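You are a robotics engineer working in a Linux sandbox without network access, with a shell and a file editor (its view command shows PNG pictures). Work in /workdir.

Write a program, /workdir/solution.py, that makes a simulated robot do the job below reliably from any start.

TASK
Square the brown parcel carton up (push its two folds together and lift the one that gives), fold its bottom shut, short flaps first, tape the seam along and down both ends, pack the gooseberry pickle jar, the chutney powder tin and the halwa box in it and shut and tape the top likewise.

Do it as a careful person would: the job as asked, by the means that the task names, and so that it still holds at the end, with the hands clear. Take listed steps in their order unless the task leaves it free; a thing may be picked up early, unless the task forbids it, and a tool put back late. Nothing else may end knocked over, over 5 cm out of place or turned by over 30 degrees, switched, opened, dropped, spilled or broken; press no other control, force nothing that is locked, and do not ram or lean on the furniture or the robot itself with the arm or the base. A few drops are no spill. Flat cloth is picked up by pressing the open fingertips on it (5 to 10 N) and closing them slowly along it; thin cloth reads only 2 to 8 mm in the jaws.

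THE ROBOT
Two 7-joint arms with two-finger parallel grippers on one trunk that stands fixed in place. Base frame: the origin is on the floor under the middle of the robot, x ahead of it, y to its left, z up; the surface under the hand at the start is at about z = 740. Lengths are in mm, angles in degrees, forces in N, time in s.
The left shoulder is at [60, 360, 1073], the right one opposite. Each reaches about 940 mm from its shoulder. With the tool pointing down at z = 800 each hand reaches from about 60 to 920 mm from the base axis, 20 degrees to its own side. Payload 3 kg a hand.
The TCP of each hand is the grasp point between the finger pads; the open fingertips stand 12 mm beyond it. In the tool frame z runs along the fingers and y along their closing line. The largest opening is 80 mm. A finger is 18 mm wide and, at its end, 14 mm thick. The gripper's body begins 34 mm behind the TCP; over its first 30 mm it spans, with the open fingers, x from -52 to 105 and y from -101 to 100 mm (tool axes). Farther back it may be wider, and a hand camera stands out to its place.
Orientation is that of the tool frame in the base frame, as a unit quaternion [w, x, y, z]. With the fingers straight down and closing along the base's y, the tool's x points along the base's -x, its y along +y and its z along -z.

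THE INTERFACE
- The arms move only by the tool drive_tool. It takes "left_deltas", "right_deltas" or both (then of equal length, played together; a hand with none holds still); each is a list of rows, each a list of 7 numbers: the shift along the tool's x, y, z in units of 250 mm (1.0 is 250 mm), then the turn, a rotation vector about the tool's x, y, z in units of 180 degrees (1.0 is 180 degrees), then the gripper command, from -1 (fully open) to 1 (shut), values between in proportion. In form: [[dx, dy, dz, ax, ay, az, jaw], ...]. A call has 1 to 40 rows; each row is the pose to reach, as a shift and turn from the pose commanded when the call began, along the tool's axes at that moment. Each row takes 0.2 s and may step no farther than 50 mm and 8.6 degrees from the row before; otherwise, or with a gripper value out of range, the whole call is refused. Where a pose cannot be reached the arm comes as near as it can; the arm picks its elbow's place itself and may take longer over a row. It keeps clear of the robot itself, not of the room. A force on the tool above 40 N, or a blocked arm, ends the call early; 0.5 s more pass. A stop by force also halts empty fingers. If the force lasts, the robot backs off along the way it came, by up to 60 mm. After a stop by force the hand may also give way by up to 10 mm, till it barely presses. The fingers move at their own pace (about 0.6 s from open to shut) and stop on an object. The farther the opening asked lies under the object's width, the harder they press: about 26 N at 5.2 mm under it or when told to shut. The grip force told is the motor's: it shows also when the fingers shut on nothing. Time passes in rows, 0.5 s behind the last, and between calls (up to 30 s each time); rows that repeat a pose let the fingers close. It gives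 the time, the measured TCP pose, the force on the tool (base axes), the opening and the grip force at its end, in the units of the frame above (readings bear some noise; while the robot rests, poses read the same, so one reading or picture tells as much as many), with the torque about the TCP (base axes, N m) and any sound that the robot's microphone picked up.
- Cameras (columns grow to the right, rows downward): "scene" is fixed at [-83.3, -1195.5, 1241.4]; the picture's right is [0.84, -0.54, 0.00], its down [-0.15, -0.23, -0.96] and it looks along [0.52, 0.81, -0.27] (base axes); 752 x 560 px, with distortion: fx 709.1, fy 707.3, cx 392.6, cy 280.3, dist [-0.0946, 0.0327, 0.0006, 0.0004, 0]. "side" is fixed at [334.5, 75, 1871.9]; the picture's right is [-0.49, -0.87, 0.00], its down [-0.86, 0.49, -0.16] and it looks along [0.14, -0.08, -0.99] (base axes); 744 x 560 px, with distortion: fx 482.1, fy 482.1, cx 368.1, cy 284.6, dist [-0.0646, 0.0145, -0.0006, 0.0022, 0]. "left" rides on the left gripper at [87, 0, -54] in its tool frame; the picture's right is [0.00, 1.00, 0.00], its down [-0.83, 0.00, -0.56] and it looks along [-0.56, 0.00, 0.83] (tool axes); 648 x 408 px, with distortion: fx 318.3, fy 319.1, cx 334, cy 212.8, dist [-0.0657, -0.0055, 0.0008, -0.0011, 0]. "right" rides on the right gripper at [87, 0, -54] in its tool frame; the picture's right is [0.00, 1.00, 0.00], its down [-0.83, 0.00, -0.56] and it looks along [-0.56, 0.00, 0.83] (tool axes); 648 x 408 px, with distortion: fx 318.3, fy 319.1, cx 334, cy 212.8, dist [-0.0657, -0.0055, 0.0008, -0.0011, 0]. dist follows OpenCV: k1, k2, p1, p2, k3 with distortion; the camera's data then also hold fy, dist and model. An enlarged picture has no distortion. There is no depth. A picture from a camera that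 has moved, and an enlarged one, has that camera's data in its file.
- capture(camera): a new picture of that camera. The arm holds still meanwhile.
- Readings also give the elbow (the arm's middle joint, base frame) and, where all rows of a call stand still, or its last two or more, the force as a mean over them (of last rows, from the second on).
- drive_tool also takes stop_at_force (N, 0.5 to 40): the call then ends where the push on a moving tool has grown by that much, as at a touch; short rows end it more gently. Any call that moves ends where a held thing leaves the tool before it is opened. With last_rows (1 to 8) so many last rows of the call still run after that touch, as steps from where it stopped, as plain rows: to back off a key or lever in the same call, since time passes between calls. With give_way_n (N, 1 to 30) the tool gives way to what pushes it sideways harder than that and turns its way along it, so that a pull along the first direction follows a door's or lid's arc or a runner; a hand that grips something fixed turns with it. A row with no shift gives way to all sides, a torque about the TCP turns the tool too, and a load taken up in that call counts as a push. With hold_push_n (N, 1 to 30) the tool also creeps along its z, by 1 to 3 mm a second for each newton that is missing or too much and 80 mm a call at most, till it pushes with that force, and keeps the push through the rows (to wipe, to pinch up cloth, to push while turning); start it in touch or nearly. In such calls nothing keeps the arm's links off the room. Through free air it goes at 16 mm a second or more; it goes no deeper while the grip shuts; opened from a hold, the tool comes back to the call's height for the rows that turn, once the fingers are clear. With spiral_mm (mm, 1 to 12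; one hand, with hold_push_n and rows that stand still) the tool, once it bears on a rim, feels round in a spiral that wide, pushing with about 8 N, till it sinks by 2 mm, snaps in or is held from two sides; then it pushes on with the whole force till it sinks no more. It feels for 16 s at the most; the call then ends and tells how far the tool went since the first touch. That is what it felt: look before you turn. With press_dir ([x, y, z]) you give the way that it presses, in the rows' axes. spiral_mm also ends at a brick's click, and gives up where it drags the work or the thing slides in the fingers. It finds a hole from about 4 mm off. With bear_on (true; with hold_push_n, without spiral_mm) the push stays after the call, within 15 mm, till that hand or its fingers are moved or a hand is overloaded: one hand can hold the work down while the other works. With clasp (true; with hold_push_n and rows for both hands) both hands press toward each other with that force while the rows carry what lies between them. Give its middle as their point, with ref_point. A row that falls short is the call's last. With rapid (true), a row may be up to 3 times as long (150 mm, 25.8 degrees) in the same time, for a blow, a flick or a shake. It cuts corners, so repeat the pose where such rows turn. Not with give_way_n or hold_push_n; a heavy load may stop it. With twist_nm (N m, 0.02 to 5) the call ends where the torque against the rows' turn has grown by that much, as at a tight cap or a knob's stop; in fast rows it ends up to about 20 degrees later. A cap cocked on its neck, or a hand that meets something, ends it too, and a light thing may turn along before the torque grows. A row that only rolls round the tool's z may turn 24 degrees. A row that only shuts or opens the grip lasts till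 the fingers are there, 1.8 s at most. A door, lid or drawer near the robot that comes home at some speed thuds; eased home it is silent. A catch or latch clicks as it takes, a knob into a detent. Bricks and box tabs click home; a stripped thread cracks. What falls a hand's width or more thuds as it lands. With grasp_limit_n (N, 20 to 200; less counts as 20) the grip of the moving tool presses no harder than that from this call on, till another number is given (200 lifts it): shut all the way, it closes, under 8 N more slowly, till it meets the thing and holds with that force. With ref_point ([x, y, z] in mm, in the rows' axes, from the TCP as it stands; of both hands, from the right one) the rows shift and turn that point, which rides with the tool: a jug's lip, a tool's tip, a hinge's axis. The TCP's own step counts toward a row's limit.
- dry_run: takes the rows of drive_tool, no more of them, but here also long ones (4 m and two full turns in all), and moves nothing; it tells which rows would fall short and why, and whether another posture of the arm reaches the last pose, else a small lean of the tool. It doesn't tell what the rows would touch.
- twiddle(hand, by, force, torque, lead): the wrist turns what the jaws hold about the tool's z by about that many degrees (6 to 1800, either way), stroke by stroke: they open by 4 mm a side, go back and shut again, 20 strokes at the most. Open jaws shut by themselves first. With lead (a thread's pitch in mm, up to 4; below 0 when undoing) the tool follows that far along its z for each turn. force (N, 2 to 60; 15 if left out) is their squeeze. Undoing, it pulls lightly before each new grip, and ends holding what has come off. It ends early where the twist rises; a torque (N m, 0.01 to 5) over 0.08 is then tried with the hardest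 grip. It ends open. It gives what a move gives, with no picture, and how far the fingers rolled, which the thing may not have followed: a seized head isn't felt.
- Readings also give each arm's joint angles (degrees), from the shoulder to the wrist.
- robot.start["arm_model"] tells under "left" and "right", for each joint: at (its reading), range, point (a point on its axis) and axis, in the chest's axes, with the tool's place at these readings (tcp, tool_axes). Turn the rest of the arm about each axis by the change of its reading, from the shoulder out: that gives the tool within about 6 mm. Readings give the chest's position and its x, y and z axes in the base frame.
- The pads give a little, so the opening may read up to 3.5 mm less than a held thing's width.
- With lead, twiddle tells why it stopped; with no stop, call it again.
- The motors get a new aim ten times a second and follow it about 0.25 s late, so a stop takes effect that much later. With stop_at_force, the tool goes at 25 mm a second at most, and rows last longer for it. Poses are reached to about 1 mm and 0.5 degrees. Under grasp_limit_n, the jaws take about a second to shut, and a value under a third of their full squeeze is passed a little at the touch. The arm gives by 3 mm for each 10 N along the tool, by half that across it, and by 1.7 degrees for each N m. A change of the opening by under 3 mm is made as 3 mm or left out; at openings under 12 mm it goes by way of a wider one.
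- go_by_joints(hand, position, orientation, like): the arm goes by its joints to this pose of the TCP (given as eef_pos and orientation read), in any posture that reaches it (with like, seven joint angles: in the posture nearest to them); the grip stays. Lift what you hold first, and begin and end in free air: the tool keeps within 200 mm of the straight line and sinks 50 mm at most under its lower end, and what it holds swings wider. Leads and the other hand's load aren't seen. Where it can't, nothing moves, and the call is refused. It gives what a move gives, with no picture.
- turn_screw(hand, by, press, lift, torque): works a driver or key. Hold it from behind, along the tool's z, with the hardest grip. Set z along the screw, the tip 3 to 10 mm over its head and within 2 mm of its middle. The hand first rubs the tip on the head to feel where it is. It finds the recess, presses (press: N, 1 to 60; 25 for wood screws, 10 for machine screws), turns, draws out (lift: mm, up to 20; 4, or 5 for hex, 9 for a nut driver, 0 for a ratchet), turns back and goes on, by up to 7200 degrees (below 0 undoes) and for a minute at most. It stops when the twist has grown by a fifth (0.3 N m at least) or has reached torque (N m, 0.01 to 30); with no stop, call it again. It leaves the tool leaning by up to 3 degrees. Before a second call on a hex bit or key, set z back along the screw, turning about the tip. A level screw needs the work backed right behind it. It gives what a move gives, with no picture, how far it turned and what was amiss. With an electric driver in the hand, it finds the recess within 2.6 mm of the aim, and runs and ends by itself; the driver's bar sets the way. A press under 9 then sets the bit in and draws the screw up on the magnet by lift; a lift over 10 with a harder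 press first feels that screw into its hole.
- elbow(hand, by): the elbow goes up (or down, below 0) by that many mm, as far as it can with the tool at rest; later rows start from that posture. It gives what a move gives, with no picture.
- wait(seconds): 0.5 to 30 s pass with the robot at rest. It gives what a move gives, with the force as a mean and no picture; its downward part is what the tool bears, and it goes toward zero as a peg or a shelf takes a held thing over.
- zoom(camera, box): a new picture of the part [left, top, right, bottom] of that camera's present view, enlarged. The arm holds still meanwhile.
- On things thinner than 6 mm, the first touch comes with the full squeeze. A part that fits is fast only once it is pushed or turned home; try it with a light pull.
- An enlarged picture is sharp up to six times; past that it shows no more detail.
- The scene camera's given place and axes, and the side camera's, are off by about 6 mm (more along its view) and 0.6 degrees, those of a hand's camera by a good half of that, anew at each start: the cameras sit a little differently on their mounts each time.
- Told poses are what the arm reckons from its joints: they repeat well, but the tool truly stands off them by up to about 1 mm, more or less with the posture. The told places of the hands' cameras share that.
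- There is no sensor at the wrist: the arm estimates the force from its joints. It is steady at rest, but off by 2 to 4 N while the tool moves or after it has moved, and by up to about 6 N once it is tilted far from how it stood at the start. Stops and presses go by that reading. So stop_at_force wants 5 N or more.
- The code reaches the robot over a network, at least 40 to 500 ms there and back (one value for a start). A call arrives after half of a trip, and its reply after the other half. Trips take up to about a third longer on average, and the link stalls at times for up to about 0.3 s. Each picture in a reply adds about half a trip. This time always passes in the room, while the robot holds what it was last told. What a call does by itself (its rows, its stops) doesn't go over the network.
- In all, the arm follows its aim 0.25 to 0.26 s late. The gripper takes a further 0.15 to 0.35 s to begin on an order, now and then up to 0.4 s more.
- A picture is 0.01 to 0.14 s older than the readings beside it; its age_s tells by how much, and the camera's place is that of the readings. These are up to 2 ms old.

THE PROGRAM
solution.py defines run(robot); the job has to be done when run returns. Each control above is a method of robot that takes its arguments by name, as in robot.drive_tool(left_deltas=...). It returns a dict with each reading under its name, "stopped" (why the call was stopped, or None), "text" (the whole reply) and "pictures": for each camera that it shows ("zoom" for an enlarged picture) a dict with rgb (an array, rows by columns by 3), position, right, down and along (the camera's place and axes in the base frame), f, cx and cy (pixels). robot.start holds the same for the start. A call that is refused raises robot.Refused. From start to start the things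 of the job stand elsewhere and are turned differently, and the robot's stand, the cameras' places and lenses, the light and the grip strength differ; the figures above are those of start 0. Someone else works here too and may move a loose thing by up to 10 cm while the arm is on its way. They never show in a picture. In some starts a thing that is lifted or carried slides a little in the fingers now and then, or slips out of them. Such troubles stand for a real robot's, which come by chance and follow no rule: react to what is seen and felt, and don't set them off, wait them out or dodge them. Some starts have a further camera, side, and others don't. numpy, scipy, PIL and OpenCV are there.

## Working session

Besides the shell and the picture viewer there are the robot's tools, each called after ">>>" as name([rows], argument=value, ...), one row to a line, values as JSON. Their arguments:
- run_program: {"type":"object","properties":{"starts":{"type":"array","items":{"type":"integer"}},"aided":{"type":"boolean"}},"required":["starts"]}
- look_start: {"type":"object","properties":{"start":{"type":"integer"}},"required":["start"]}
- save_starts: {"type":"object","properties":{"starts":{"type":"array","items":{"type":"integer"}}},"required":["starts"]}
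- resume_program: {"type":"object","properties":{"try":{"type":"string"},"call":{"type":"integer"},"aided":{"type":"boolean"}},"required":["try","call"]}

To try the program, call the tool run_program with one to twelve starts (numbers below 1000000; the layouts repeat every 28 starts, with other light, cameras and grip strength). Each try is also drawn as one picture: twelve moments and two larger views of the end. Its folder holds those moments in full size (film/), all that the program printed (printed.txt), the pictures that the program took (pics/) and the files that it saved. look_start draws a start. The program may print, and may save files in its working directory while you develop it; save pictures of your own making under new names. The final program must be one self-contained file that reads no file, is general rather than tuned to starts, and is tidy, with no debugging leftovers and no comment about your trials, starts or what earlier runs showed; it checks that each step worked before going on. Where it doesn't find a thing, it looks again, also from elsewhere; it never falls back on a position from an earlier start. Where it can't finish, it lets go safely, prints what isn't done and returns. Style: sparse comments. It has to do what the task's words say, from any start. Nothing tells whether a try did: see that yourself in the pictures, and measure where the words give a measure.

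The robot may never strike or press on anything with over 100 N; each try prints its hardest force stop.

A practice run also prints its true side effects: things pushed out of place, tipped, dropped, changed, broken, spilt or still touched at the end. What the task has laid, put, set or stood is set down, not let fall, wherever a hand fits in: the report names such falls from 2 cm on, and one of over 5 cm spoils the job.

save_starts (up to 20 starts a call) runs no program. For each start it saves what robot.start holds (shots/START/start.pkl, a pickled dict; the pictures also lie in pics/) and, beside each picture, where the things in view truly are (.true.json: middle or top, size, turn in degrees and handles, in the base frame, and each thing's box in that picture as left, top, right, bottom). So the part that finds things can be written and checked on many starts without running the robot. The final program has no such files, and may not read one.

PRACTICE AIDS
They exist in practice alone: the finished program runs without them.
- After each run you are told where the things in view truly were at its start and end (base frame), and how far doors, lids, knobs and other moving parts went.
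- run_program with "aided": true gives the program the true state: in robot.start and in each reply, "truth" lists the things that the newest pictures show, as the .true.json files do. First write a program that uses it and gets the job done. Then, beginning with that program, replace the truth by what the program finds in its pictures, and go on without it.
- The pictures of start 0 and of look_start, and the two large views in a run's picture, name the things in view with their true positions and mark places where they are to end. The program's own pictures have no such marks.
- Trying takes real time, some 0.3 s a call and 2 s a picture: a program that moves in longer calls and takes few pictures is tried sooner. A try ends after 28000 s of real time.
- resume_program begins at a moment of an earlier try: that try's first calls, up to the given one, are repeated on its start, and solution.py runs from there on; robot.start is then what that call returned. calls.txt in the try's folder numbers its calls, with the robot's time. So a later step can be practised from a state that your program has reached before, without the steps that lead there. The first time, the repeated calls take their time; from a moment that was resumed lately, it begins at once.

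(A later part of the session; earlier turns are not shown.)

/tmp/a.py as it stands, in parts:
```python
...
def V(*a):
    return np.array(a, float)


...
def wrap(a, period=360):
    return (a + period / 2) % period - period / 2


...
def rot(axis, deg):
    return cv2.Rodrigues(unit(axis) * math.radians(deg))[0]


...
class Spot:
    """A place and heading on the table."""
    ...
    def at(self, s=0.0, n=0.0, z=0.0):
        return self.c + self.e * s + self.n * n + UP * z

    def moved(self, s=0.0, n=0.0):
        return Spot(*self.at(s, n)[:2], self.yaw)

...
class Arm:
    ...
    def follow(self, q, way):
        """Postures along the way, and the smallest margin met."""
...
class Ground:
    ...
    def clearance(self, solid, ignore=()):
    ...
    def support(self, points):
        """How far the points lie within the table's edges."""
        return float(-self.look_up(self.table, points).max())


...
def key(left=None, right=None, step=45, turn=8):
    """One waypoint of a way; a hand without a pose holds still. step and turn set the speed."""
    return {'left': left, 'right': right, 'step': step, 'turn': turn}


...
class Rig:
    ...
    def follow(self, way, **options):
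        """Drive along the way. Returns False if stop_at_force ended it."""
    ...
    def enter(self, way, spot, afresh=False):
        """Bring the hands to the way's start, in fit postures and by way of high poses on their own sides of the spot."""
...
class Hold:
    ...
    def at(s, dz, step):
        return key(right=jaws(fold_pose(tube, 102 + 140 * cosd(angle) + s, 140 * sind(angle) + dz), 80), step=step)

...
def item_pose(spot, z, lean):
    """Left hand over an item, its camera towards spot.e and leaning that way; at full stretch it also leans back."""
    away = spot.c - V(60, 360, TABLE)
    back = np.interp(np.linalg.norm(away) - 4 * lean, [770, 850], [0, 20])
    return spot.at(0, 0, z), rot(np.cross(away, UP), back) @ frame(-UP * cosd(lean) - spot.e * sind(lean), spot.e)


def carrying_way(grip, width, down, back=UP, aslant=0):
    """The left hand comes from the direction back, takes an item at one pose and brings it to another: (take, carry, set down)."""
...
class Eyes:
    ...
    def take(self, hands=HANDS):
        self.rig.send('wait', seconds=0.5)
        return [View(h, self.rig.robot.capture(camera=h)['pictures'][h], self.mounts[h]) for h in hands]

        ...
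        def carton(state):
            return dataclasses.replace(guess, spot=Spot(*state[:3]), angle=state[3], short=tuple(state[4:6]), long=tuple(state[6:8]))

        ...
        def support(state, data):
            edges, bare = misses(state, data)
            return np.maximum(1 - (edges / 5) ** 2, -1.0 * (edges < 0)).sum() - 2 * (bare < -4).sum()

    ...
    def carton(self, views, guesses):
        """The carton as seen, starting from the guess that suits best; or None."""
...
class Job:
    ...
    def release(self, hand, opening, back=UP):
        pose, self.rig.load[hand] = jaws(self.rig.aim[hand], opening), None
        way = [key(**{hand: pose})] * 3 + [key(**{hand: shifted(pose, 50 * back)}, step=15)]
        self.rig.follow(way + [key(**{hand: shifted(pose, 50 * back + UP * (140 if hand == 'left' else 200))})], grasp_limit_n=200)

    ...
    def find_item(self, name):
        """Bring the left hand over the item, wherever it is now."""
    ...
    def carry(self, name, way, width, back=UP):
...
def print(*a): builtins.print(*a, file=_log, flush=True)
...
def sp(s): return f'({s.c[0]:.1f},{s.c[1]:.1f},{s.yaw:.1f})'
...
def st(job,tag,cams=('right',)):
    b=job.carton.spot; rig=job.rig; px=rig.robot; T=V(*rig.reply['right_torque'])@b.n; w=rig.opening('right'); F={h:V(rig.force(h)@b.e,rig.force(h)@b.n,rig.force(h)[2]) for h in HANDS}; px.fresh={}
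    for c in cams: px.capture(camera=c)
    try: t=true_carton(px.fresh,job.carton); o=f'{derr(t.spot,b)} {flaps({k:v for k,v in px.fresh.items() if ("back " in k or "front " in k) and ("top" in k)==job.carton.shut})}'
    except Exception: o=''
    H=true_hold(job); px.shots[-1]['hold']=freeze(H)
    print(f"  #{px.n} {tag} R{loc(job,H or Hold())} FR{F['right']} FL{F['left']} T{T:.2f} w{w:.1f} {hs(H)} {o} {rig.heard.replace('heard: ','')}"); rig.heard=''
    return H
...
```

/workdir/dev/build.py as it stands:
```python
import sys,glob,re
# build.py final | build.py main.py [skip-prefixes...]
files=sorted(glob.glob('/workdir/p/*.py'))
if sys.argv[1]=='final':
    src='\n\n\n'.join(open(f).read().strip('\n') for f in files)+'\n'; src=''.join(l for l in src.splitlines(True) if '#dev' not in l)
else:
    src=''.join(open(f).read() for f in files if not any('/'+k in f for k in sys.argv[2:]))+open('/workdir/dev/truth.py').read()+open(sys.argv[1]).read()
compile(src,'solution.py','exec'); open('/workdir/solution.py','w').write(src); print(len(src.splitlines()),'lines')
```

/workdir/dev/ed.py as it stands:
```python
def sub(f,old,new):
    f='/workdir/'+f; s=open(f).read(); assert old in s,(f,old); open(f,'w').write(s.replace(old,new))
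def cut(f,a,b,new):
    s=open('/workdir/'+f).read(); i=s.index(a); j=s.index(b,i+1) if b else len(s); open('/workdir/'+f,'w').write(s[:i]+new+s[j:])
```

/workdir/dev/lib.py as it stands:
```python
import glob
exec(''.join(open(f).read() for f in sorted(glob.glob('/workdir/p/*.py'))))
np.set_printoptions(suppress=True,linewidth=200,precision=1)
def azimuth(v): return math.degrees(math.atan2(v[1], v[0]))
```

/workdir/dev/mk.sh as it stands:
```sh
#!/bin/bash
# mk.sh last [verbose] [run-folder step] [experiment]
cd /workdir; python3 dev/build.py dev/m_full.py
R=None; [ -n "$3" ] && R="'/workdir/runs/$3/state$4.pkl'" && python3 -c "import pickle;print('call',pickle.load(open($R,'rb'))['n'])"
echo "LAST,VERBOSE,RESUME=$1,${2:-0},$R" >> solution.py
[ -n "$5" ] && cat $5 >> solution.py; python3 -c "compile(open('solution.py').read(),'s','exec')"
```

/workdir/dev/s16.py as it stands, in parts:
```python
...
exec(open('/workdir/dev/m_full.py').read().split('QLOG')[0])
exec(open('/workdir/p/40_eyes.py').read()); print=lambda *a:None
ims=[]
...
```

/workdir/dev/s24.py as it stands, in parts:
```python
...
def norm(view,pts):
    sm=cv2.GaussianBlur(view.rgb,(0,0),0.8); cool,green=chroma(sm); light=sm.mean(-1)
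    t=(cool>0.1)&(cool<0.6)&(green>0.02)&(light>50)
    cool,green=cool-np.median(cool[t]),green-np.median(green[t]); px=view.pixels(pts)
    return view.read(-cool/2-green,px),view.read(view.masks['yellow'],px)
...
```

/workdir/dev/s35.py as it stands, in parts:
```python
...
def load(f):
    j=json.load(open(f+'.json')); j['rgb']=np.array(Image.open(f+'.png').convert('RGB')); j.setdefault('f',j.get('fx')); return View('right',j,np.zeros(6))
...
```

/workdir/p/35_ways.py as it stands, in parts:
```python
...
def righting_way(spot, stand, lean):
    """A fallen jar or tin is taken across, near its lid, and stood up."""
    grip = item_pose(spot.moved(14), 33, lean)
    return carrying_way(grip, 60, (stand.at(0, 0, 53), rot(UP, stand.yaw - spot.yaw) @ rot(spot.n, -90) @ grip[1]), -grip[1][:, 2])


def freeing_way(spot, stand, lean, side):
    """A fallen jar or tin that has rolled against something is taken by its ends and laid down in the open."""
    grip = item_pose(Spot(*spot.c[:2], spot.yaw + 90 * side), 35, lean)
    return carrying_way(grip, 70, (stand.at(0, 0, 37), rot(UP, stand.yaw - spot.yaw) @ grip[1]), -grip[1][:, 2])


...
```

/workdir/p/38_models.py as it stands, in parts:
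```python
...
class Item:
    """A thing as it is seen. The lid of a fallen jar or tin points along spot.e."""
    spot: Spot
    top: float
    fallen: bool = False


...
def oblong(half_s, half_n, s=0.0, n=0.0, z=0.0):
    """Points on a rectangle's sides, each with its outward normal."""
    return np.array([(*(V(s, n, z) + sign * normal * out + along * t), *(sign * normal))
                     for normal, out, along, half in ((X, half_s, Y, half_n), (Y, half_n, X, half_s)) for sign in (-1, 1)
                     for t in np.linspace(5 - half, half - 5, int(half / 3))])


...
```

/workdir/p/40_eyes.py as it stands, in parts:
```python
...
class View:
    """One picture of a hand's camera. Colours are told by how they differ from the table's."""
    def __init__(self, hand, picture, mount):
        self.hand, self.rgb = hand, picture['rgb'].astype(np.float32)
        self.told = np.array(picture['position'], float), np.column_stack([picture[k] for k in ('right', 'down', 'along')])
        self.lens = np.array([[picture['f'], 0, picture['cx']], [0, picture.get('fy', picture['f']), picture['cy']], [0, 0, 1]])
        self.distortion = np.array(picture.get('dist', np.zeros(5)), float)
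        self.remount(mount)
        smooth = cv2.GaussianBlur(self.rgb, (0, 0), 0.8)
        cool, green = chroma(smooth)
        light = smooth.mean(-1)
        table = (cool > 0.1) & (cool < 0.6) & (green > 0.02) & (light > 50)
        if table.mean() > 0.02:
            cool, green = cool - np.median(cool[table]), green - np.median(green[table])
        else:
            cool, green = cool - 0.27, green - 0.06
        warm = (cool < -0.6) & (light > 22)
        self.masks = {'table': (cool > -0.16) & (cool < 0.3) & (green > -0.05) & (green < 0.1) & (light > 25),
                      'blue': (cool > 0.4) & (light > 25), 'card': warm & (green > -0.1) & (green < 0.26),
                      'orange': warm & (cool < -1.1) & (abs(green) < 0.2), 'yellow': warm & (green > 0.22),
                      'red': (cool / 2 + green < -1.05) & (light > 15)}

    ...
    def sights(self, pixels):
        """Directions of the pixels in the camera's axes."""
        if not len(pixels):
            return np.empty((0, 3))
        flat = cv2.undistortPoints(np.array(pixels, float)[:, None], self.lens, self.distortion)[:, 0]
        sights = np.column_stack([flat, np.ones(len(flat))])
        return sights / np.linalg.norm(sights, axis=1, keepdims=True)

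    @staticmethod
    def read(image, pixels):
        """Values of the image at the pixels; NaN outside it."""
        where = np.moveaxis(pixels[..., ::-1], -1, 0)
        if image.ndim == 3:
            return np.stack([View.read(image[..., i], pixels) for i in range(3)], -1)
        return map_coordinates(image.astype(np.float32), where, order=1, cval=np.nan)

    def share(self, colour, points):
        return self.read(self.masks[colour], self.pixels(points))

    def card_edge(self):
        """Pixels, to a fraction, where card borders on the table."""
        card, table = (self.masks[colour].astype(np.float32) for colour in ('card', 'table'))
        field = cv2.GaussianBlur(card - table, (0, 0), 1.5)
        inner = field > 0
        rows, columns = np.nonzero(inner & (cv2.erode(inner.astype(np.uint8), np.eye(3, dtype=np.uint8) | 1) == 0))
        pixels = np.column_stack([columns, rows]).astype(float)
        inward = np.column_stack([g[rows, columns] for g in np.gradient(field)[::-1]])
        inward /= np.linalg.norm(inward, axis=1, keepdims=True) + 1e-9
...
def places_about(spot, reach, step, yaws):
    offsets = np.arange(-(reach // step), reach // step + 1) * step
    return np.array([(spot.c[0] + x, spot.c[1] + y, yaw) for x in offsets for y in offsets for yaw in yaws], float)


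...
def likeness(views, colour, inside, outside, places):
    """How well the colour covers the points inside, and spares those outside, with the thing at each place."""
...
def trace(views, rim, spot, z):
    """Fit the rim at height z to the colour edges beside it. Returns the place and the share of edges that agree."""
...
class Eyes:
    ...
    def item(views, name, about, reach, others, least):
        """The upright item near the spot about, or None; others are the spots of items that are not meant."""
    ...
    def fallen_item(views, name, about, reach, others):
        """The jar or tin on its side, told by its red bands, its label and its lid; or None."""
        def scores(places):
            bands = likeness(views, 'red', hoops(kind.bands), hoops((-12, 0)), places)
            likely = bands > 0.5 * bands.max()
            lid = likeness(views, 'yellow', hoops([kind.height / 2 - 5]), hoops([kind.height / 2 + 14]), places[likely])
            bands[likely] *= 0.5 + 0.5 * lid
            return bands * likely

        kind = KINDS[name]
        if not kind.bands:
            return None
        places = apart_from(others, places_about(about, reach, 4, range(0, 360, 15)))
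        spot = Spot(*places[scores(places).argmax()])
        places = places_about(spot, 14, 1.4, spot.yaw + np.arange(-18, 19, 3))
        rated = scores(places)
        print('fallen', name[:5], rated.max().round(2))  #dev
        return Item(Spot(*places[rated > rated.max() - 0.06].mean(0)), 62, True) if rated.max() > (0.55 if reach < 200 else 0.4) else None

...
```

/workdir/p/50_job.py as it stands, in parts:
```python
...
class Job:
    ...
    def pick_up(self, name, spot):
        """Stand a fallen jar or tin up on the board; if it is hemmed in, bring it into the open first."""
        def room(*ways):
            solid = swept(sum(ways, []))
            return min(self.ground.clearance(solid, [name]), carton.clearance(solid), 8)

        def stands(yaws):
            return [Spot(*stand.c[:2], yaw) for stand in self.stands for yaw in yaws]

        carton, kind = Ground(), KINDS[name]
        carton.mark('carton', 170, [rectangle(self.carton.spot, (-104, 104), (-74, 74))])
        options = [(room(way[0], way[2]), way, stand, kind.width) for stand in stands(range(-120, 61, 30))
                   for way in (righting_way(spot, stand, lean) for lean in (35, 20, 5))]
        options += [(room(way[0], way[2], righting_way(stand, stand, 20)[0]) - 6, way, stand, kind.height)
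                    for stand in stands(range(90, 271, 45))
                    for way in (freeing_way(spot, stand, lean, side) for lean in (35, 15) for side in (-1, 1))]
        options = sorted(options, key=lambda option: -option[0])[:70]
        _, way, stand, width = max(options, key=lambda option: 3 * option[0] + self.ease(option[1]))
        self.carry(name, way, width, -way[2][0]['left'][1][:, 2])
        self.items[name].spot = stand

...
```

View /workdir/view/a.png

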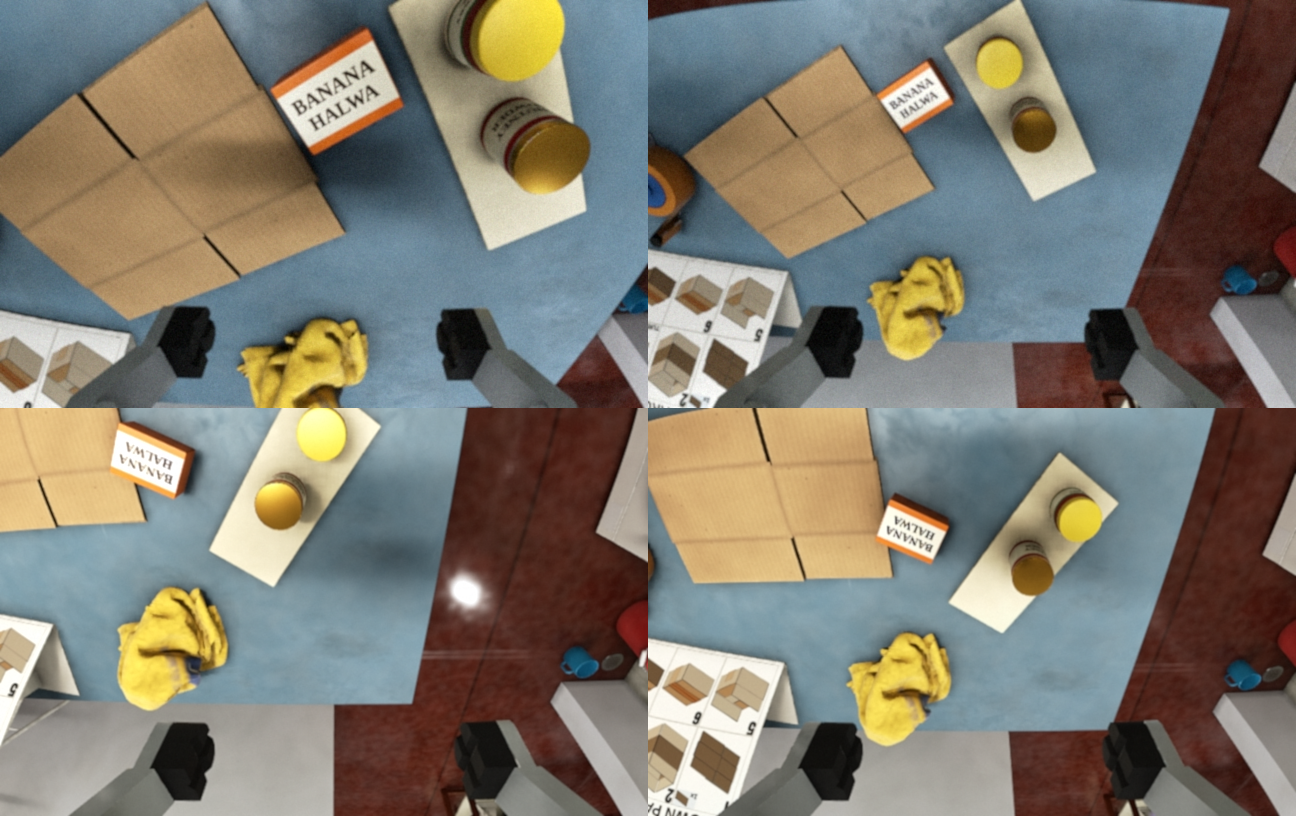

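```bash
cd /workdir && export OMP_NUM_THREADS=1 && python3 - <<'E'
exec(open('dev/ed.py').read())
sub('p/40_eyes.py','''    @staticmethod
    def fallen_item(''','''    @staticmethod
    def fallen_box(views, about, reach):
        """The halwa box on its face, told by the stripes on either side of its label; or None."""
        stripes, label = (np.array([(s, n, 42) for s in rows for n in range(-32, 33, 8)]) for rows in ((-25, 25), (-12, 0, 12)))
        places = places_about(about, reach, 4, range(0, 180, 10))
        scores = likeness(views, 'orange', stripes, label, places)
        spot, agreeing = trace(views, oblong(30, 40), Spot(*places[scores.argmax()]), 42)
        print('box', scores.max().round(2), round(agreeing, 2))  #dev
        return Item(spot, 48, True) if scores.max() > 0.5 and agreeing > 0.4 else None

    @staticmethod
    def fallen_item(''')
sub('p/40_eyes.py','''        if not kind.bands:
            return None
''','''        if name == HALWA:
            return Eyes.fallen_box(views, about, reach)
''')
sub('p/40_eyes.py','"""The jar or tin on its side, told by its red bands, its label and its lid; or None."""','"""The item on its side, or None. The jar and the tin are told by their red bands, their label and their lid."""')
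sub('p/38_models.py','The lid of a fallen jar or tin points along spot.e.','The top of a fallen item points along spot.e.')
sub('p/50_job.py','''        options = [(room(way[0], way[2]), way, stand, kind.width) for stand in stands(range(-120, 61, 30))
                   for way in (righting_way(spot, stand, lean) for lean in (35, 20, 5))]
''','''        # The box is too long for the fingers, so it is stood on its end.
        turns, across = ((-90, 90), kind.height) if name == HALWA else ((0,), kind.width)
        options = [(room(way[0], way[2]), way, stand, across) for stand in stands(range(-120, 61, 30)) for turn in turns
                   for way in (righting_way(Spot(*spot.c[:2], spot.yaw + turn), stand, lean) for lean in (35, 20, 5))]
''')
sub('p/50_job.py','Stand a fallen jar or tin up on the board','Stand a fallen item up on the board')
sub('p/35_ways.py','A fallen jar or tin is taken across, near its lid, and stood up.','A fallen item is taken across, near the end that is to be on top, and stood up.')
sub('p/35_ways.py','A fallen jar or tin that has rolled against something','A fallen item that lies against something')
E
cat > dev/s40.py <<'E'
exec(open('/workdir/dev/lib.py').read())
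import pickle,builtins,warnings,time,sys; warnings.simplefilter('ignore'); P=builtins.print; L=[]; print=lambda *a:L.append(tuple(map(str,a)))
d=sys.argv[1]; S=pickle.load(open(d+'/shots2.pkl','rb')); st=pickle.load(open(d+'/state1.pkl','rb'))
for grp in sys.argv[2:]:
    a,b=map(int,grp.split('-')); ss=[s for s in S if a<=s['n']<=b and s['hand']=='left']; views=[View(s['hand'],s['pic'],st['mounts'][s['hand']]) for s in ss]
    x=[s['truth'][HALWA] for s in ss if HALWA in s['truth']]
    if not x: continue
    x=x[0]; t=Spot(*x['centre'][:2],x['yaw']); L.clear(); t0=time.time()
    f=lambda e:e and ((e.spot.c-t.c)[:2].round(1),round(wrap(e.spot.yaw-t.yaw),1),e.top)
    P(grp,len(views),x['centre'],x['yaw'],x.get('tilt'),f(Eyes.item(views,HALWA,t.moved(20,20),150,[],0.55)),f(Eyes.fallen_box(views,t.moved(20,20),330)),L,round(time.time()-t0,1))
E
python3 dev/s40.py runs/119_start125 20-24 36-39 40-43 36-47 48-51;  python3 dev/s40.py runs/119_start130 20-24 48-52 53-59 60-66 67-73 74-80 81-87; grep -n "halwa" runs/097_start77/log.txt | cut -c1-140
```

```text
20-24 2 [675.0, 211.0, 778.0] -59.0 0 (array([-2.2, -1.3]), np.float64(179.5), np.int64(68)) (array([-33.8, -25.4]), np.float64(90.1), 48) [('item', 'halwa', '0.95', '0.86', '0.0'), ('box', '0.53', '0.8')] 1.1
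36-39 1 [568.0, 13.0, 760.0] -60.0 90 None (array([ 0.2, -2. ]), np.float64(90.3), 48) [('item', 'halwa', '0.37', '0.76', '0.34'), ('box', '1.0', '0.8')] 0.5
40-43 1 [568.0, 13.0, 760.0] -60.0 90 None (array([-0.5, -1.5]), np.float64(90.4), 48) [('item', 'halwa', '0.35', '0.79', '0.66'), ('box', '1.0', '1.0')] 0.5
36-47 3 [568.0, 13.0, 760.0] -60.0 90 None (array([-0. , -0.9]), np.float64(90.4), 48) [('item', 'halwa', '0.21', '0.67', '0.7'), ('box', '0.98', '0.81')] 1.1
48-51 1 [568.0, 13.0, 760.0] -60.0 90 None (array([-0.2,  1.1]), np.float64(90.1), 48) [('item', 'halwa', '0.21', '1.0', '0.07'), ('box', '1.0', '1.0')] 0.5
20-24 2 [700.0, 141.0, 778.0] -125.0 0 (array([-0.9,  0.3]), np.float64(-179.5), np.int64(68)) (array([-27.8,  22.4]), np.float64(-91.2), 48) [('item', 'halwa', '0.94', '1.0', '0.0'), ('box', '0.54', '0.78')] 1.0
48-52 2 [578.0, 31.0, 764.0] -118.0 88 None None [('item', 'halwa', '0.25', '0.85', '0.39'), ('box', '0.41', '0.73')] 0.7
53-59 2 [578.0, 31.0, 764.0] -118.0 88 None (array([0.9, 2.3]), np.float64(-89.4), 48) [('item', 'halwa', '0.18', '0.68', '0.21'), ('box', '0.53', '1.0')] 0.7
60-66 2 [578.0, 31.0, 764.0] -118.0 88 None (array([-2.4,  3.1]), np.float64(-94.8), 48) [('item', 'halwa', '0.38', '0.79', '0.89'), ('box', '0.53', '0.76')] 0.9
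67-73 2 [578.0, 31.0, 764.0] -118.0 88 None None [('item', 'halwa', '0.0', '0.0', '0.13'), ('box', '0.2', '0.84')] 0.7
74-80 2 [578.0, 31.0, 764.0] -118.0 88 None None [('item', 'halwa', '0.31', '0.66', '0.68'), ('box', '0.49', '0.89')] 0.7
81-87 2 [578.0, 31.0, 764.0] -118.0 88 None (array([1.5, 2. ]), np.float64(-89.0), 48) [('item', 'halwa', '0.35', '0.76', '0.66'), ('box', '0.88', '1.0')] 1.0
5:item halwa 0.58 0.91 0.0
6:  #12 halwa ('(449.9,338.8,59.1)', np.int64(68)) ('(-3.0,0.6,0.1)', 68.0)
59:== 10 pack the halwa box #174 t434 real644
60:item halwa 0.99 0.95 0.0
61:  #181 halwa ('(450.3,340.0,59.5)', np.int64(68)) ('(-1.7,0.9,0.5)', 68.0)
64:   #191 MOVED halwa box by[  27. -234.    2.] to[479. 107. 780.] [740.0, 820.0]
66:inside halwa 0.15148456394672394
67:item halwa 0.0 0.73 0.11
68:  #199 halwa None None
69:item halwa 0.0 0.76 0.0
70:  #206 halwa None None
71:item halwa 0.81 0.68 0.51
72:  #213 halwa ('(478.0,94.7,164.7)', np.int64(60)) ('(12.1,2.2,-90.3)', 80.0)
73:item halwa 0.91 0.69 0.51
74:  #220 halwa ('(483.2,103.5,165.0)', np.int64(60)) ('(2.3,5.0,-90.0)', 80.0)
75:   #230 MOVED halwa box by[  17. -222.    5.] to[ 496. -115.  785.] [743.0, 827.0]
77:inside halwa 0.8477128744125366
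106:   #344 MOVED halwa box by[-127.   54.    0.] to[369. -61. 785.] [743.0, 827.0]
```

```bash
cd /workdir && export OMP_NUM_THREADS=1 && python3 - <<'E'
exec(open('/workdir/dev/lib.py').read())
import pickle
from PIL import Image
S=[s for s in pickle.load(open('runs/119_start130/shots2.pkl','rb')) if s['hand']=='left' and 45<s['n']<90]
print([s['n'] for s in S]); M=Image.new('RGB',(1296,408*2))
for i,s in enumerate([S[0],S[1],S[2],S[3]]):
    v=View('left',s['pic'],np.zeros(6)); m=v.rgb.astype(np.uint8); m[v.masks['orange']]=(255,0,255); M.paste(Image.fromarray(m),(648*(i%2),408*(i//2)))
M.save('view/a.png')
E
```

```text
[49, 52, 56, 59, 63, 66, 70, 73, 77, 80, 84, 87]
```

View /workdir/view/a.png

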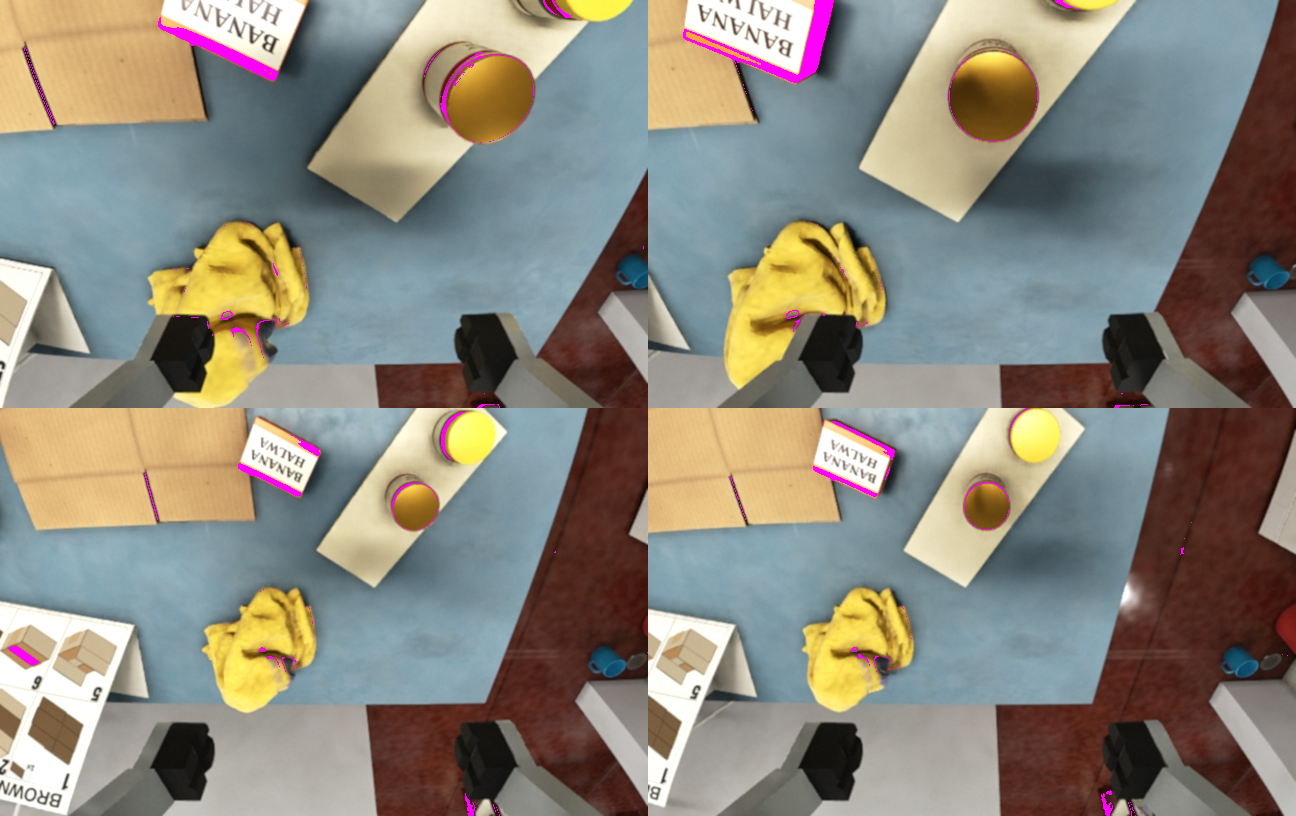

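```bash
cd /workdir && export OMP_NUM_THREADS=1 && python3 - <<'E'
exec(open('dev/ed.py').read())
sub('p/40_eyes.py',"        scores = likeness(views, 'orange', stripes, label, places)\n","        scores = sum(likeness(views, colour, stripes, label, places) for colour in ('orange', 'warm')) / 2\n")
sub('p/40_eyes.py',"if scores.max() > 0.5 and agreeing > 0.4","if scores.max() > 0.62 and agreeing > 0.4")
sub('p/40_eyes.py',"'red': (cool / 2 + green < -1.05) & (light > 15)}","'red': (cool / 2 + green < -1.05) & (light > 15), 'warm': warm}")
E
python3 dev/s40.py runs/119_start125 20-24 36-47;  python3 dev/s40.py runs/119_start130 20-24 48-52 53-59 60-66 67-73 74-80 81-87;  python3 dev/s40.py runs/097_start77 175-181 193-199 200-206 207-213 214-220; ls runs/111_start117 runs/111_start11[3-6] -d; grep "^== 1[01]" runs/111_start11[3-7]/log.txt
```

```text
20-24 2 [675.0, 211.0, 778.0] -59.0 0 (array([-2.2, -1.3]), np.float64(179.5), np.int64(68)) None [('item', 'halwa', '0.95', '0.86', '0.0'), ('box', '0.5', '0.7')] 2.6
36-47 3 [568.0, 13.0, 760.0] -60.0 90 None (array([-0. , -0.9]), np.float64(90.4), 48) [('item', 'halwa', '0.21', '0.67', '0.7'), ('box', '0.99', '0.81')] 2.9
20-24 2 [700.0, 141.0, 778.0] -125.0 0 (array([-0.9,  0.3]), np.float64(-179.5), np.int64(68)) None [('item', 'halwa', '0.94', '1.0', '0.0'), ('box', '0.49', '0.68')] 2.4
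48-52 2 [578.0, 31.0, 764.0] -118.0 88 None None [('item', 'halwa', '0.25', '0.85', '0.39'), ('box', '0.41', '0.79')] 1.7
53-59 2 [578.0, 31.0, 764.0] -118.0 88 None (array([0.9, 2.3]), np.float64(-89.4), 48) [('item', 'halwa', '0.18', '0.68', '0.21'), ('box', '0.76', '1.0')] 2.1
60-66 2 [578.0, 31.0, 764.0] -118.0 88 None (array([4.5, 9.4]), np.float64(-88.0), 48) [('item', 'halwa', '0.38', '0.79', '0.89'), ('box', '0.76', '0.87')] 2.1
67-73 2 [578.0, 31.0, 764.0] -118.0 88 None None [('item', 'halwa', '0.0', '0.0', '0.13'), ('box', '0.25', '0.76')] 1.5
74-80 2 [578.0, 31.0, 764.0] -118.0 88 None None [('item', 'halwa', '0.31', '0.66', '0.68'), ('box', '0.58', '0.98')] 1.8
81-87 2 [578.0, 31.0, 764.0] -118.0 88 None (array([1.5, 2. ]), np.float64(-89.0), 48) [('item', 'halwa', '0.35', '0.76', '0.66'), ('box', '0.94', '1.0')] 2.2
175-181 2 [452.0, 341.0, 778.0] 59.0 0 (array([-1.6, -1. ]), np.float64(0.5), np.int64(68)) None [('item', 'halwa', '0.95', '0.95', '0.0'), ('box', '0.43', '0.73')] 2.5
193-199 2 [479.0, 107.0, 780.0] -105.0 90 (array([-0.3, -9.5]), np.float64(-89.4), np.int64(68)) None [('item', 'halwa', '0.72', '0.96', '0.3'), ('box', '0.54', '0.75')] 1.7
200-206 2 [479.0, 107.0, 780.0] -105.0 90 (array([-0.4, -9.8]), np.float64(-89.4), np.int64(68)) None [('item', 'halwa', '0.67', '1.0', '0.29'), ('box', '0.53', '0.71')] 1.5
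207-213 2 [479.0, 107.0, 780.0] -105.0 90 (array([-0.1, -9. ]), np.float64(-91.1), np.int64(60)) None [('item', 'halwa', '0.83', '0.68', '0.52'), ('box', '0.53', '0.61')] 2.3
214-220 2 [479.0, 107.0, 780.0] -105.0 90 (array([ 4.5, -1.5]), np.float64(-88.9), np.int64(60)) None [('item', 'halwa', '0.9', '0.61', '0.51'), ('box', '0.41', '0.82')] 2.2
runs/111_start113
runs/111_start114
runs/111_start115
runs/111_start116
runs/111_start117
runs/111_start113/log.txt:== 10 spread the top flaps #167 t401 real554
runs/111_start113/log.txt:== 11 pack the halwa box #176 t419 real574
runs/111_start114/log.txt:== 10 spread the top flaps #174 t444 real590
runs/111_start114/log.txt:== 11 pack the halwa box #183 t464 real609
runs/111_start115/log.txt:== 10 spread the top flaps #179 t440 real577
runs/111_start115/log.txt:== 11 pack the halwa box #188 t460 real596
runs/111_start116/log.txt:== 10 spread the top flaps #171 t394 real531
runs/111_start116/log.txt:== 11 pack the halwa box #180 t413 real550
runs/111_start117/log.txt:== 10 spread the top flaps #161 t434 real567
runs/111_start117/log.txt:== 11 pack the halwa box #170 t456 real588
```

```bash
cd /workdir && cat > dev/x_halwa.py <<'E'

def hpeek(job,tag,cams=('scene',)):
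    px=job.rig.robot; px.fresh={}
    for c in cams: px.capture(camera=c)
    x=px.fresh.get(HALWA); o=''
    if x: o=f"c{V(*x['centre'])} yaw{x['yaw']} tilt{x.get('tilt')}"
    print(f"  #{px.n} {tag} {o}")
_pack=Job.pack; DONE=[]
def pack(self,name):
    if not DONE:
        DONE.append(1); rig=self.rig; item=self.find_item(HALWA)
        yaw=min((item.spot.yaw,item.spot.yaw+180),key=lambda y:abs(wrap(y-180))); sp0=Spot(*item.spot.c[:2],yaw)
        g=item_pose(sp0,item.top-7,0); take,carry,_=carrying_way(g,40,g)
        cands=[Spot(x,y,180+dy) for x in range(400,680,20) for y in range(0,400,20) for dy in (DY,)]
        def room(s):
            p=np.array([(*s.at(0,0,20),60)]); return min(self.ground.clearance(p,[HALWA]),self.ground.support(p)-60,np.linalg.norm(s.c-self.carton.spot.c)-220,25)-0.05*np.linalg.norm(s.c-sp0.c)
        goal=max(cands,key=room); R0=item_pose(goal,0,0)[1]; R=rot(goal.e,62)@R0; print('goal',sp(goal))
        drop=[key((goal.at(0,0,200),R0)),key((goal.at(0,0,200),R)),key((goal.at(0,0,95),R),step=15)]
        rig.enter(take+carry[:3]+drop,self.carton.spot); rig.follow(take[1:],grasp_limit_n=20); rig.follow(carry[:3]+drop); self.release('left',80); hpeek(self,'dropped')
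    _pack(self,name)
    if name==HALWA: hpeek(self,'after')
Job.pack=pack; DY=20
NOTES=0; import warnings; warnings.simplefilter('ignore')
E
dev/mk.sh 13 0 111_start117 11 dev/x_halwa.py
```

```text
2126 lines
call 170
```

>>> resume_program(try="111_start117", call=170, aided=true)

```text
start 117: the program ran to its end; ended at 556 s after 50 calls; force stops 0; side effects: none; picture: runs/120_start117/film.png
truly, at the start (base frame, mm): brown parcel carton middle [623.0, -68.0, 742.0], turned -93.0 degrees; gooseberry pickle jar middle [569.0, 321.0, 782.0], turned -165.0 degrees; brown parcel carton inside top [579.0, -66.0, 813.0], turned -93.0 degrees; chutney powder tin middle [592.0, 234.0, 783.0], turned -165.0 degrees; halwa box middle [615.0, 147.0, 778.0], turned -165.0 degrees; food board middle [592.0, 234.0, 744.0], turned -165.0 degrees; brown parcel carton back bottom flap middle [529.0, -203.0, 751.0], turned to 0.0 degrees (shut 90.0, open 0.0); brown parcel carton front bottom flap middle [537.0, -63.0, 742.0], turned to 0.0 degrees (shut 90.0, open 0.0); brown parcel carton left bottom flap middle [542.0, -34.0, 748.0], turned to 0.0 degrees (shut 90.0, open 0.0); brown parcel carton back wall middle [616.0, -208.0, 751.0], turned to 178.0 degrees (shut 90.0, open 0.0); brown parcel carton right bottom flap middle [532.0, -233.0, 744.0], turned to -0.0 degrees (shut 90.0, open 0.0); brown parcel carton left wall middle [625.0, -38.0, 748.0], turned to 2.0 degrees (shut 90.0, open 0.0); brown parcel carton back top flap middle [702.0, -212.0, 751.0], turned to 0.0 degrees (shut 90.0, open 0.0); brown parcel carton left top flap middle [707.0, -42.0, 748.0], turned to 0.0 degrees (shut 90.0, open 0.0); brown parcel carton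 front top flap middle [709.0, -73.0, 742.0], turned to 0.0 degrees (shut 90.0, open 0.0); blue tape gun middle [581.0, -390.0, 769.0], turned 9.0 degrees
truly, at the end (base frame, mm): brown parcel carton middle [622.0, -145.0, 893.0], turned -145.0 degrees; gooseberry pickle jar middle [569.0, 321.0, 782.0], turned -165.0 degrees; brown parcel carton inside top [636.0, -165.0, 813.0], turned -145.0 degrees; chutney powder tin middle [592.0, 234.0, 783.0], turned -165.0 degrees; halwa box middle [642.0, 163.0, 788.0], turned 12.0 degrees; brown parcel carton front top flap middle [587.0, -94.0, 940.0], turned to -52.4 degrees (shut 90.0, open 0.0); brown parcel carton right wall middle [525.0, -189.0, 824.0], turned to 87.2 degrees (shut 90.0, open 0.0); brown parcel carton right top flap middle [480.0, -124.0, 846.0], turned to 0.2 degrees (shut 90.0, open 0.0); brown parcel carton right bottom flap middle [580.0, -206.0, 810.0], turned to 89.7 degrees (shut 90.0, open 0.0); blue tape gun middle [584.0, -431.0, 769.0], turned 9.0 degrees
truly, parts that move: brown parcel carton back bottom flap turns from 90 (shut) to 0 (open) degrees: 0 at the start, -1.9 to 90.1 on the way, 90 at the end; brown parcel carton front bottom flap turns from 90 (shut) to 0 (open) degrees: 0 at the start, -2 to 90.1 on the way, 90 at the end; brown parcel carton left bottom flap turns from 90 (shut) to 0 (open) degrees: 0 at the start, 0 to 104.8 on the way, 89.7 at the end; brown parcel carton back wall turns from 90 (shut) to 0 (open) degrees: 178 at the start, 85.1 to 178 on the way, 92.8 at the end; brown parcel carton right bottom flap turns from 90 (shut) to 0 (open) degrees: -0 at the start, -0 to 105.5 on the way, 89.7 at the end; brown parcel carton left wall turns from 90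 (shut) to 0 (open) degrees: 2 at the start, 2 to 94.9 on the way, 87.2 at the end; brown parcel carton back top flap turns from 90 (shut) to 0 (open) degrees: 0 at the start, -55.3 to 3.8 on the way, -37.5 at the end; brown parcel carton left top flap turns from 90 (shut) to 0 (open) degrees: 0 at the start, -0.2 to 0.1 on the way, 0.1 at the end
```

```bash
cd /workdir && grep -v "^gun \|fit \|go_by\|dry" runs/120*/log.txt | cut -c1-150 | head -70
```

```text
== 11 pack the halwa box #170 t0 real0
item halwa 0.9 1.0 0.0
  #177 halwa ('(612.7,147.4,14.7)', np.int64(68)) ('(2.1,-1.0,179.7)', 68.0)
goal (480.0,120.0,200.0)
   #183 MOVED halwa box by[-108.  -99.  -18.] to[507.  48. 760.] [740.0, 780.0]
  #183 dropped c[507.  48. 760.] yaw-161.0 tilt90
item halwa 0.4 0.86 0.21
  #190 halwa None None
box 0.83 0.91
item halwa 0.49 0.77 0.0
  #197 halwa None None
box 0.93 0.92
   #203 t530 drive  15 L[ 0.   1.1 -2.9] 59 R[ 1.   0.1 -0.8] 50  stopped in row 15 (left hand): the force on the tool changed by as much as was asked
   #205 MOVED halwa box by[135. 115.  28.] to[642. 163. 788.] [748.0, 828.0]
  #205 after c[642. 163. 788.] yaw12.0 tilt90
Traceback (most recent call last):
  File "solution.py", line 2089, in run
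    print(f'== {i} {name} #{px.n} t{px.t:.0f} real{time.time()-t0:.0f}'); job.perform(step,test)
                                                                          ~~~~~~~~~~~^^^^^^^^^^^
  File "solution.py", line 1598, in perform
    self.attempt(action)
    ~~~~~~~~~~~~^^^^^^^^
  File "solution.py", line 1610, in attempt
    self.look()
    ~~~~~~~~~^^
  File "solution.py", line 1660, in look
    raise Failed('the carton is not to be seen')
<run_path>.Failed: the carton is not to be seen

== end #220 t554 real120
```

```bash
cd /workdir && grep "fit \|go_by\|dry" runs/120*/log.txt | cut -c1-220 | head -40; grep "fit " runs/111_start117/log.txt | sed -n 1,40p | grep "#1[67]" | cut -c1-200
```

```text
  #210 fit (575.4,-78.0,215.5) th88 up s-1/3 l29/-59 q0.65 from(8.8,19.6,11.8) err(-3.1,-62.9,0.8) true th87 ly fb=90 ft=-52 lt=0 rb=90 rt=0
  #210 fit (575.3,-78.0,215.5) th88 up s-1/3 l29/-59 q0.65 from(-0.8,16.6,-0.2) err(-3.0,-62.9,0.8) true th87 ly fb=90 ft=-52 lt=0 rb=90 rt=0
  #215 fit (575.4,-78.7,215.0) th88 up s-1/1 l29/-58 q0.52 from(8.1,19.1,12.4) err(-2.5,-62.1,0.2) true th87 ly bb=90 bt=-38 fb=90 ft=-52 lb=90 lt=0 rb=90 rt=0
  #215 fit (579.9,-88.3,214.9) th90 up s-2/3 l22/-12 q0.40 from(0.9,14.8,-5.6) err(-0.8,-51.7,0.2) true th87 ly bb=90 bt=-38 fb=90 ft=-52 lb=90 lt=0 rb=90 rt=0
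  #220 fit (575.7,-78.5,214.9) th88 up s48/0 l29/-58 q0.54 from(8.5,19.0,12.4) err(-3.1,-62.1,0.1) true th87 ly ft=-52 rb=90 rt=0
  #220 fit (575.6,-78.8,214.9) th89 up s-1/0 l29/-57 q0.51 from(2.8,25.2,-5.5) err(-2.9,-62.0,0.1) true th87 ly ft=-52 rb=90 rt=0
  #17 fit (623.1,-67.4,266.7) th3 ly s1/-0 l3/1 q0.99 from(0.1,0.0,0.0)
  #161 fit (580.7,-100.2,227.3) th92 up s1/1 l0/1 q0.98 from(0.3,-0.6,-0.8) err(-1.0,0.2,0.3) true th87 up bt=1 ft=0 lt=-0 rt=0
  #170 fit (579.6,-99.0,227.3) th92 up s1/1 l-57/-56 q0.97 from(0.2,1.5,-0.0) err(-1.2,-1.1,0.6) true th87 up bt=-55 ft=-54 lt=-0 rt=0
```

View /workdir/runs/120_start117/film.png

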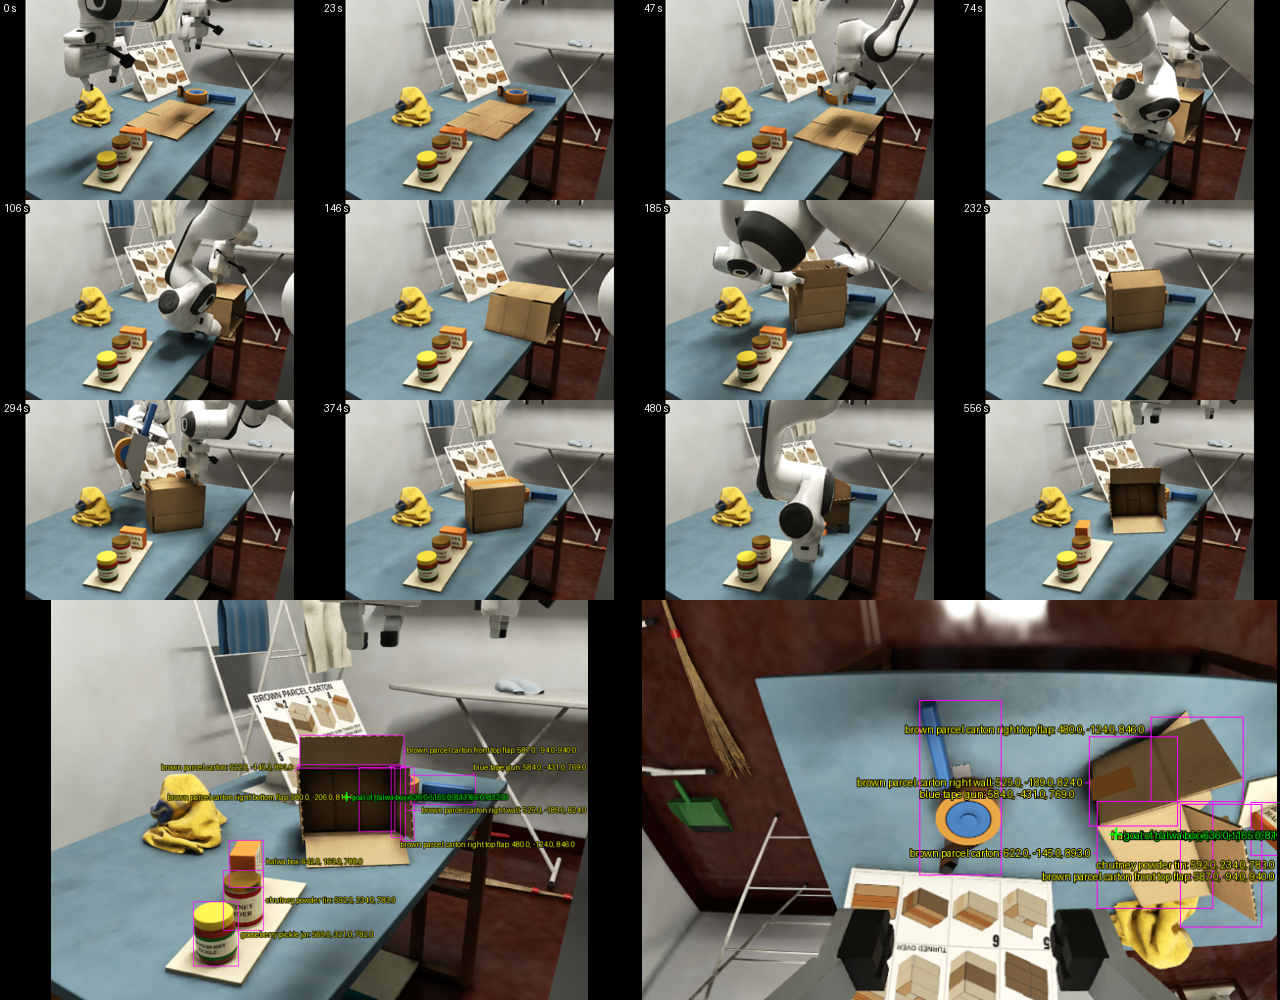

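```bash
cd /workdir && python3 - <<'E'
import pickle
from PIL import Image
S=pickle.load(open('runs/120_start117/shots2.pkl','rb'))
for s in S[:9]: print(s['n'],s['hand'],(s['truth'].get('brown parcel carton') or {}).get('centre'),(s['truth'].get('brown parcel carton back top flap') or {}).get('centre'))
Q=pickle.load(open('runs/120_start117/qlog.pkl','rb'))
for q in Q[:22]: print(q[0],len(q[1].get('left_deltas',[])),q[2]['left_eef_pos'],q[2]['left_orientation'])
M=Image.new('RGB',(1296,408))
for i,s in enumerate([x for x in S if x['n'] in (194,197)]): M.paste(Image.fromarray(s['pic']['rgb']),(648*i,0))
M.save('view/a.png')
E
```

```text
174 left None None
177 left None None
183 scene None None
187 left None None
190 left None None
194 left None None
197 left None None
205 scene None None
209 left None None
drive_tool 17 [576.0, 100.2, 960.9] [0.0, 0.001, 1.0, -0.001]
drive_tool 2 [575.8, 191.1, 960.0] [0.002, 0.002, 1.0, -0.003]
drive_tool 9 [613.3, 147.6, 970.0] [-0.004, -0.127, 0.992, 0.003]
drive_tool 8 [612.2, 147.7, 800.7] [-0.003, -0.128, 0.992, 0.002]
drive_tool 28 [480.1, 120.2, 835.2] [0.087, -0.151, 0.846, -0.504]
drive_tool 11 [480.5, 120.4, 1025.9] [0.087, -0.15, 0.846, -0.505]
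drive_tool 14 [575.6, 101.6, 960.0] [-0.002, 0.002, 1.0, -0.002]
drive_tool 2 [575.8, 191.2, 959.6] [0.0, 0.002, 1.0, -0.004]
drive_tool 10 [468.6, 7.6, 959.4] [0.0, 0.0, 1.0, 0.002]
drive_tool 3 [468.3, 97.2, 959.9] [0.001, 0.001, 1.0, -0.002]
drive_tool 8 [479.8, 40.0, 942.1] [0.043, -0.17, 0.984, 0.01]
drive_tool 8 [491.8, 41.9, 782.6] [0.05, -0.17, 0.984, -0.005]
drive_tool 40 [614.0, 147.2, 981.3] [-0.175, 0.712, 0.19, 0.653]
drive_tool 5 [614.0, 147.9, 867.3] [-0.175, 0.712, 0.191, 0.653]
drive_tool 15 [614.0, 147.8, 805.4] [-0.177, 0.71, 0.19, 0.655]
drive_tool 11 [571.9, 123.2, 949.8] [-0.176, 0.713, 0.191, 0.651]
drive_tool 15 [495.4, 89.6, 1216.2] [0.001, 0.708, 0.707, 0.001]
drive_tool 8 [430.2, 51.6, 1069.5] [-0.002, 0.381, 0.924, 0.003]
drive_tool 8 [400.1, 210.8, 1159.4] [0.0, 0.0, 1.0, -0.001]
```

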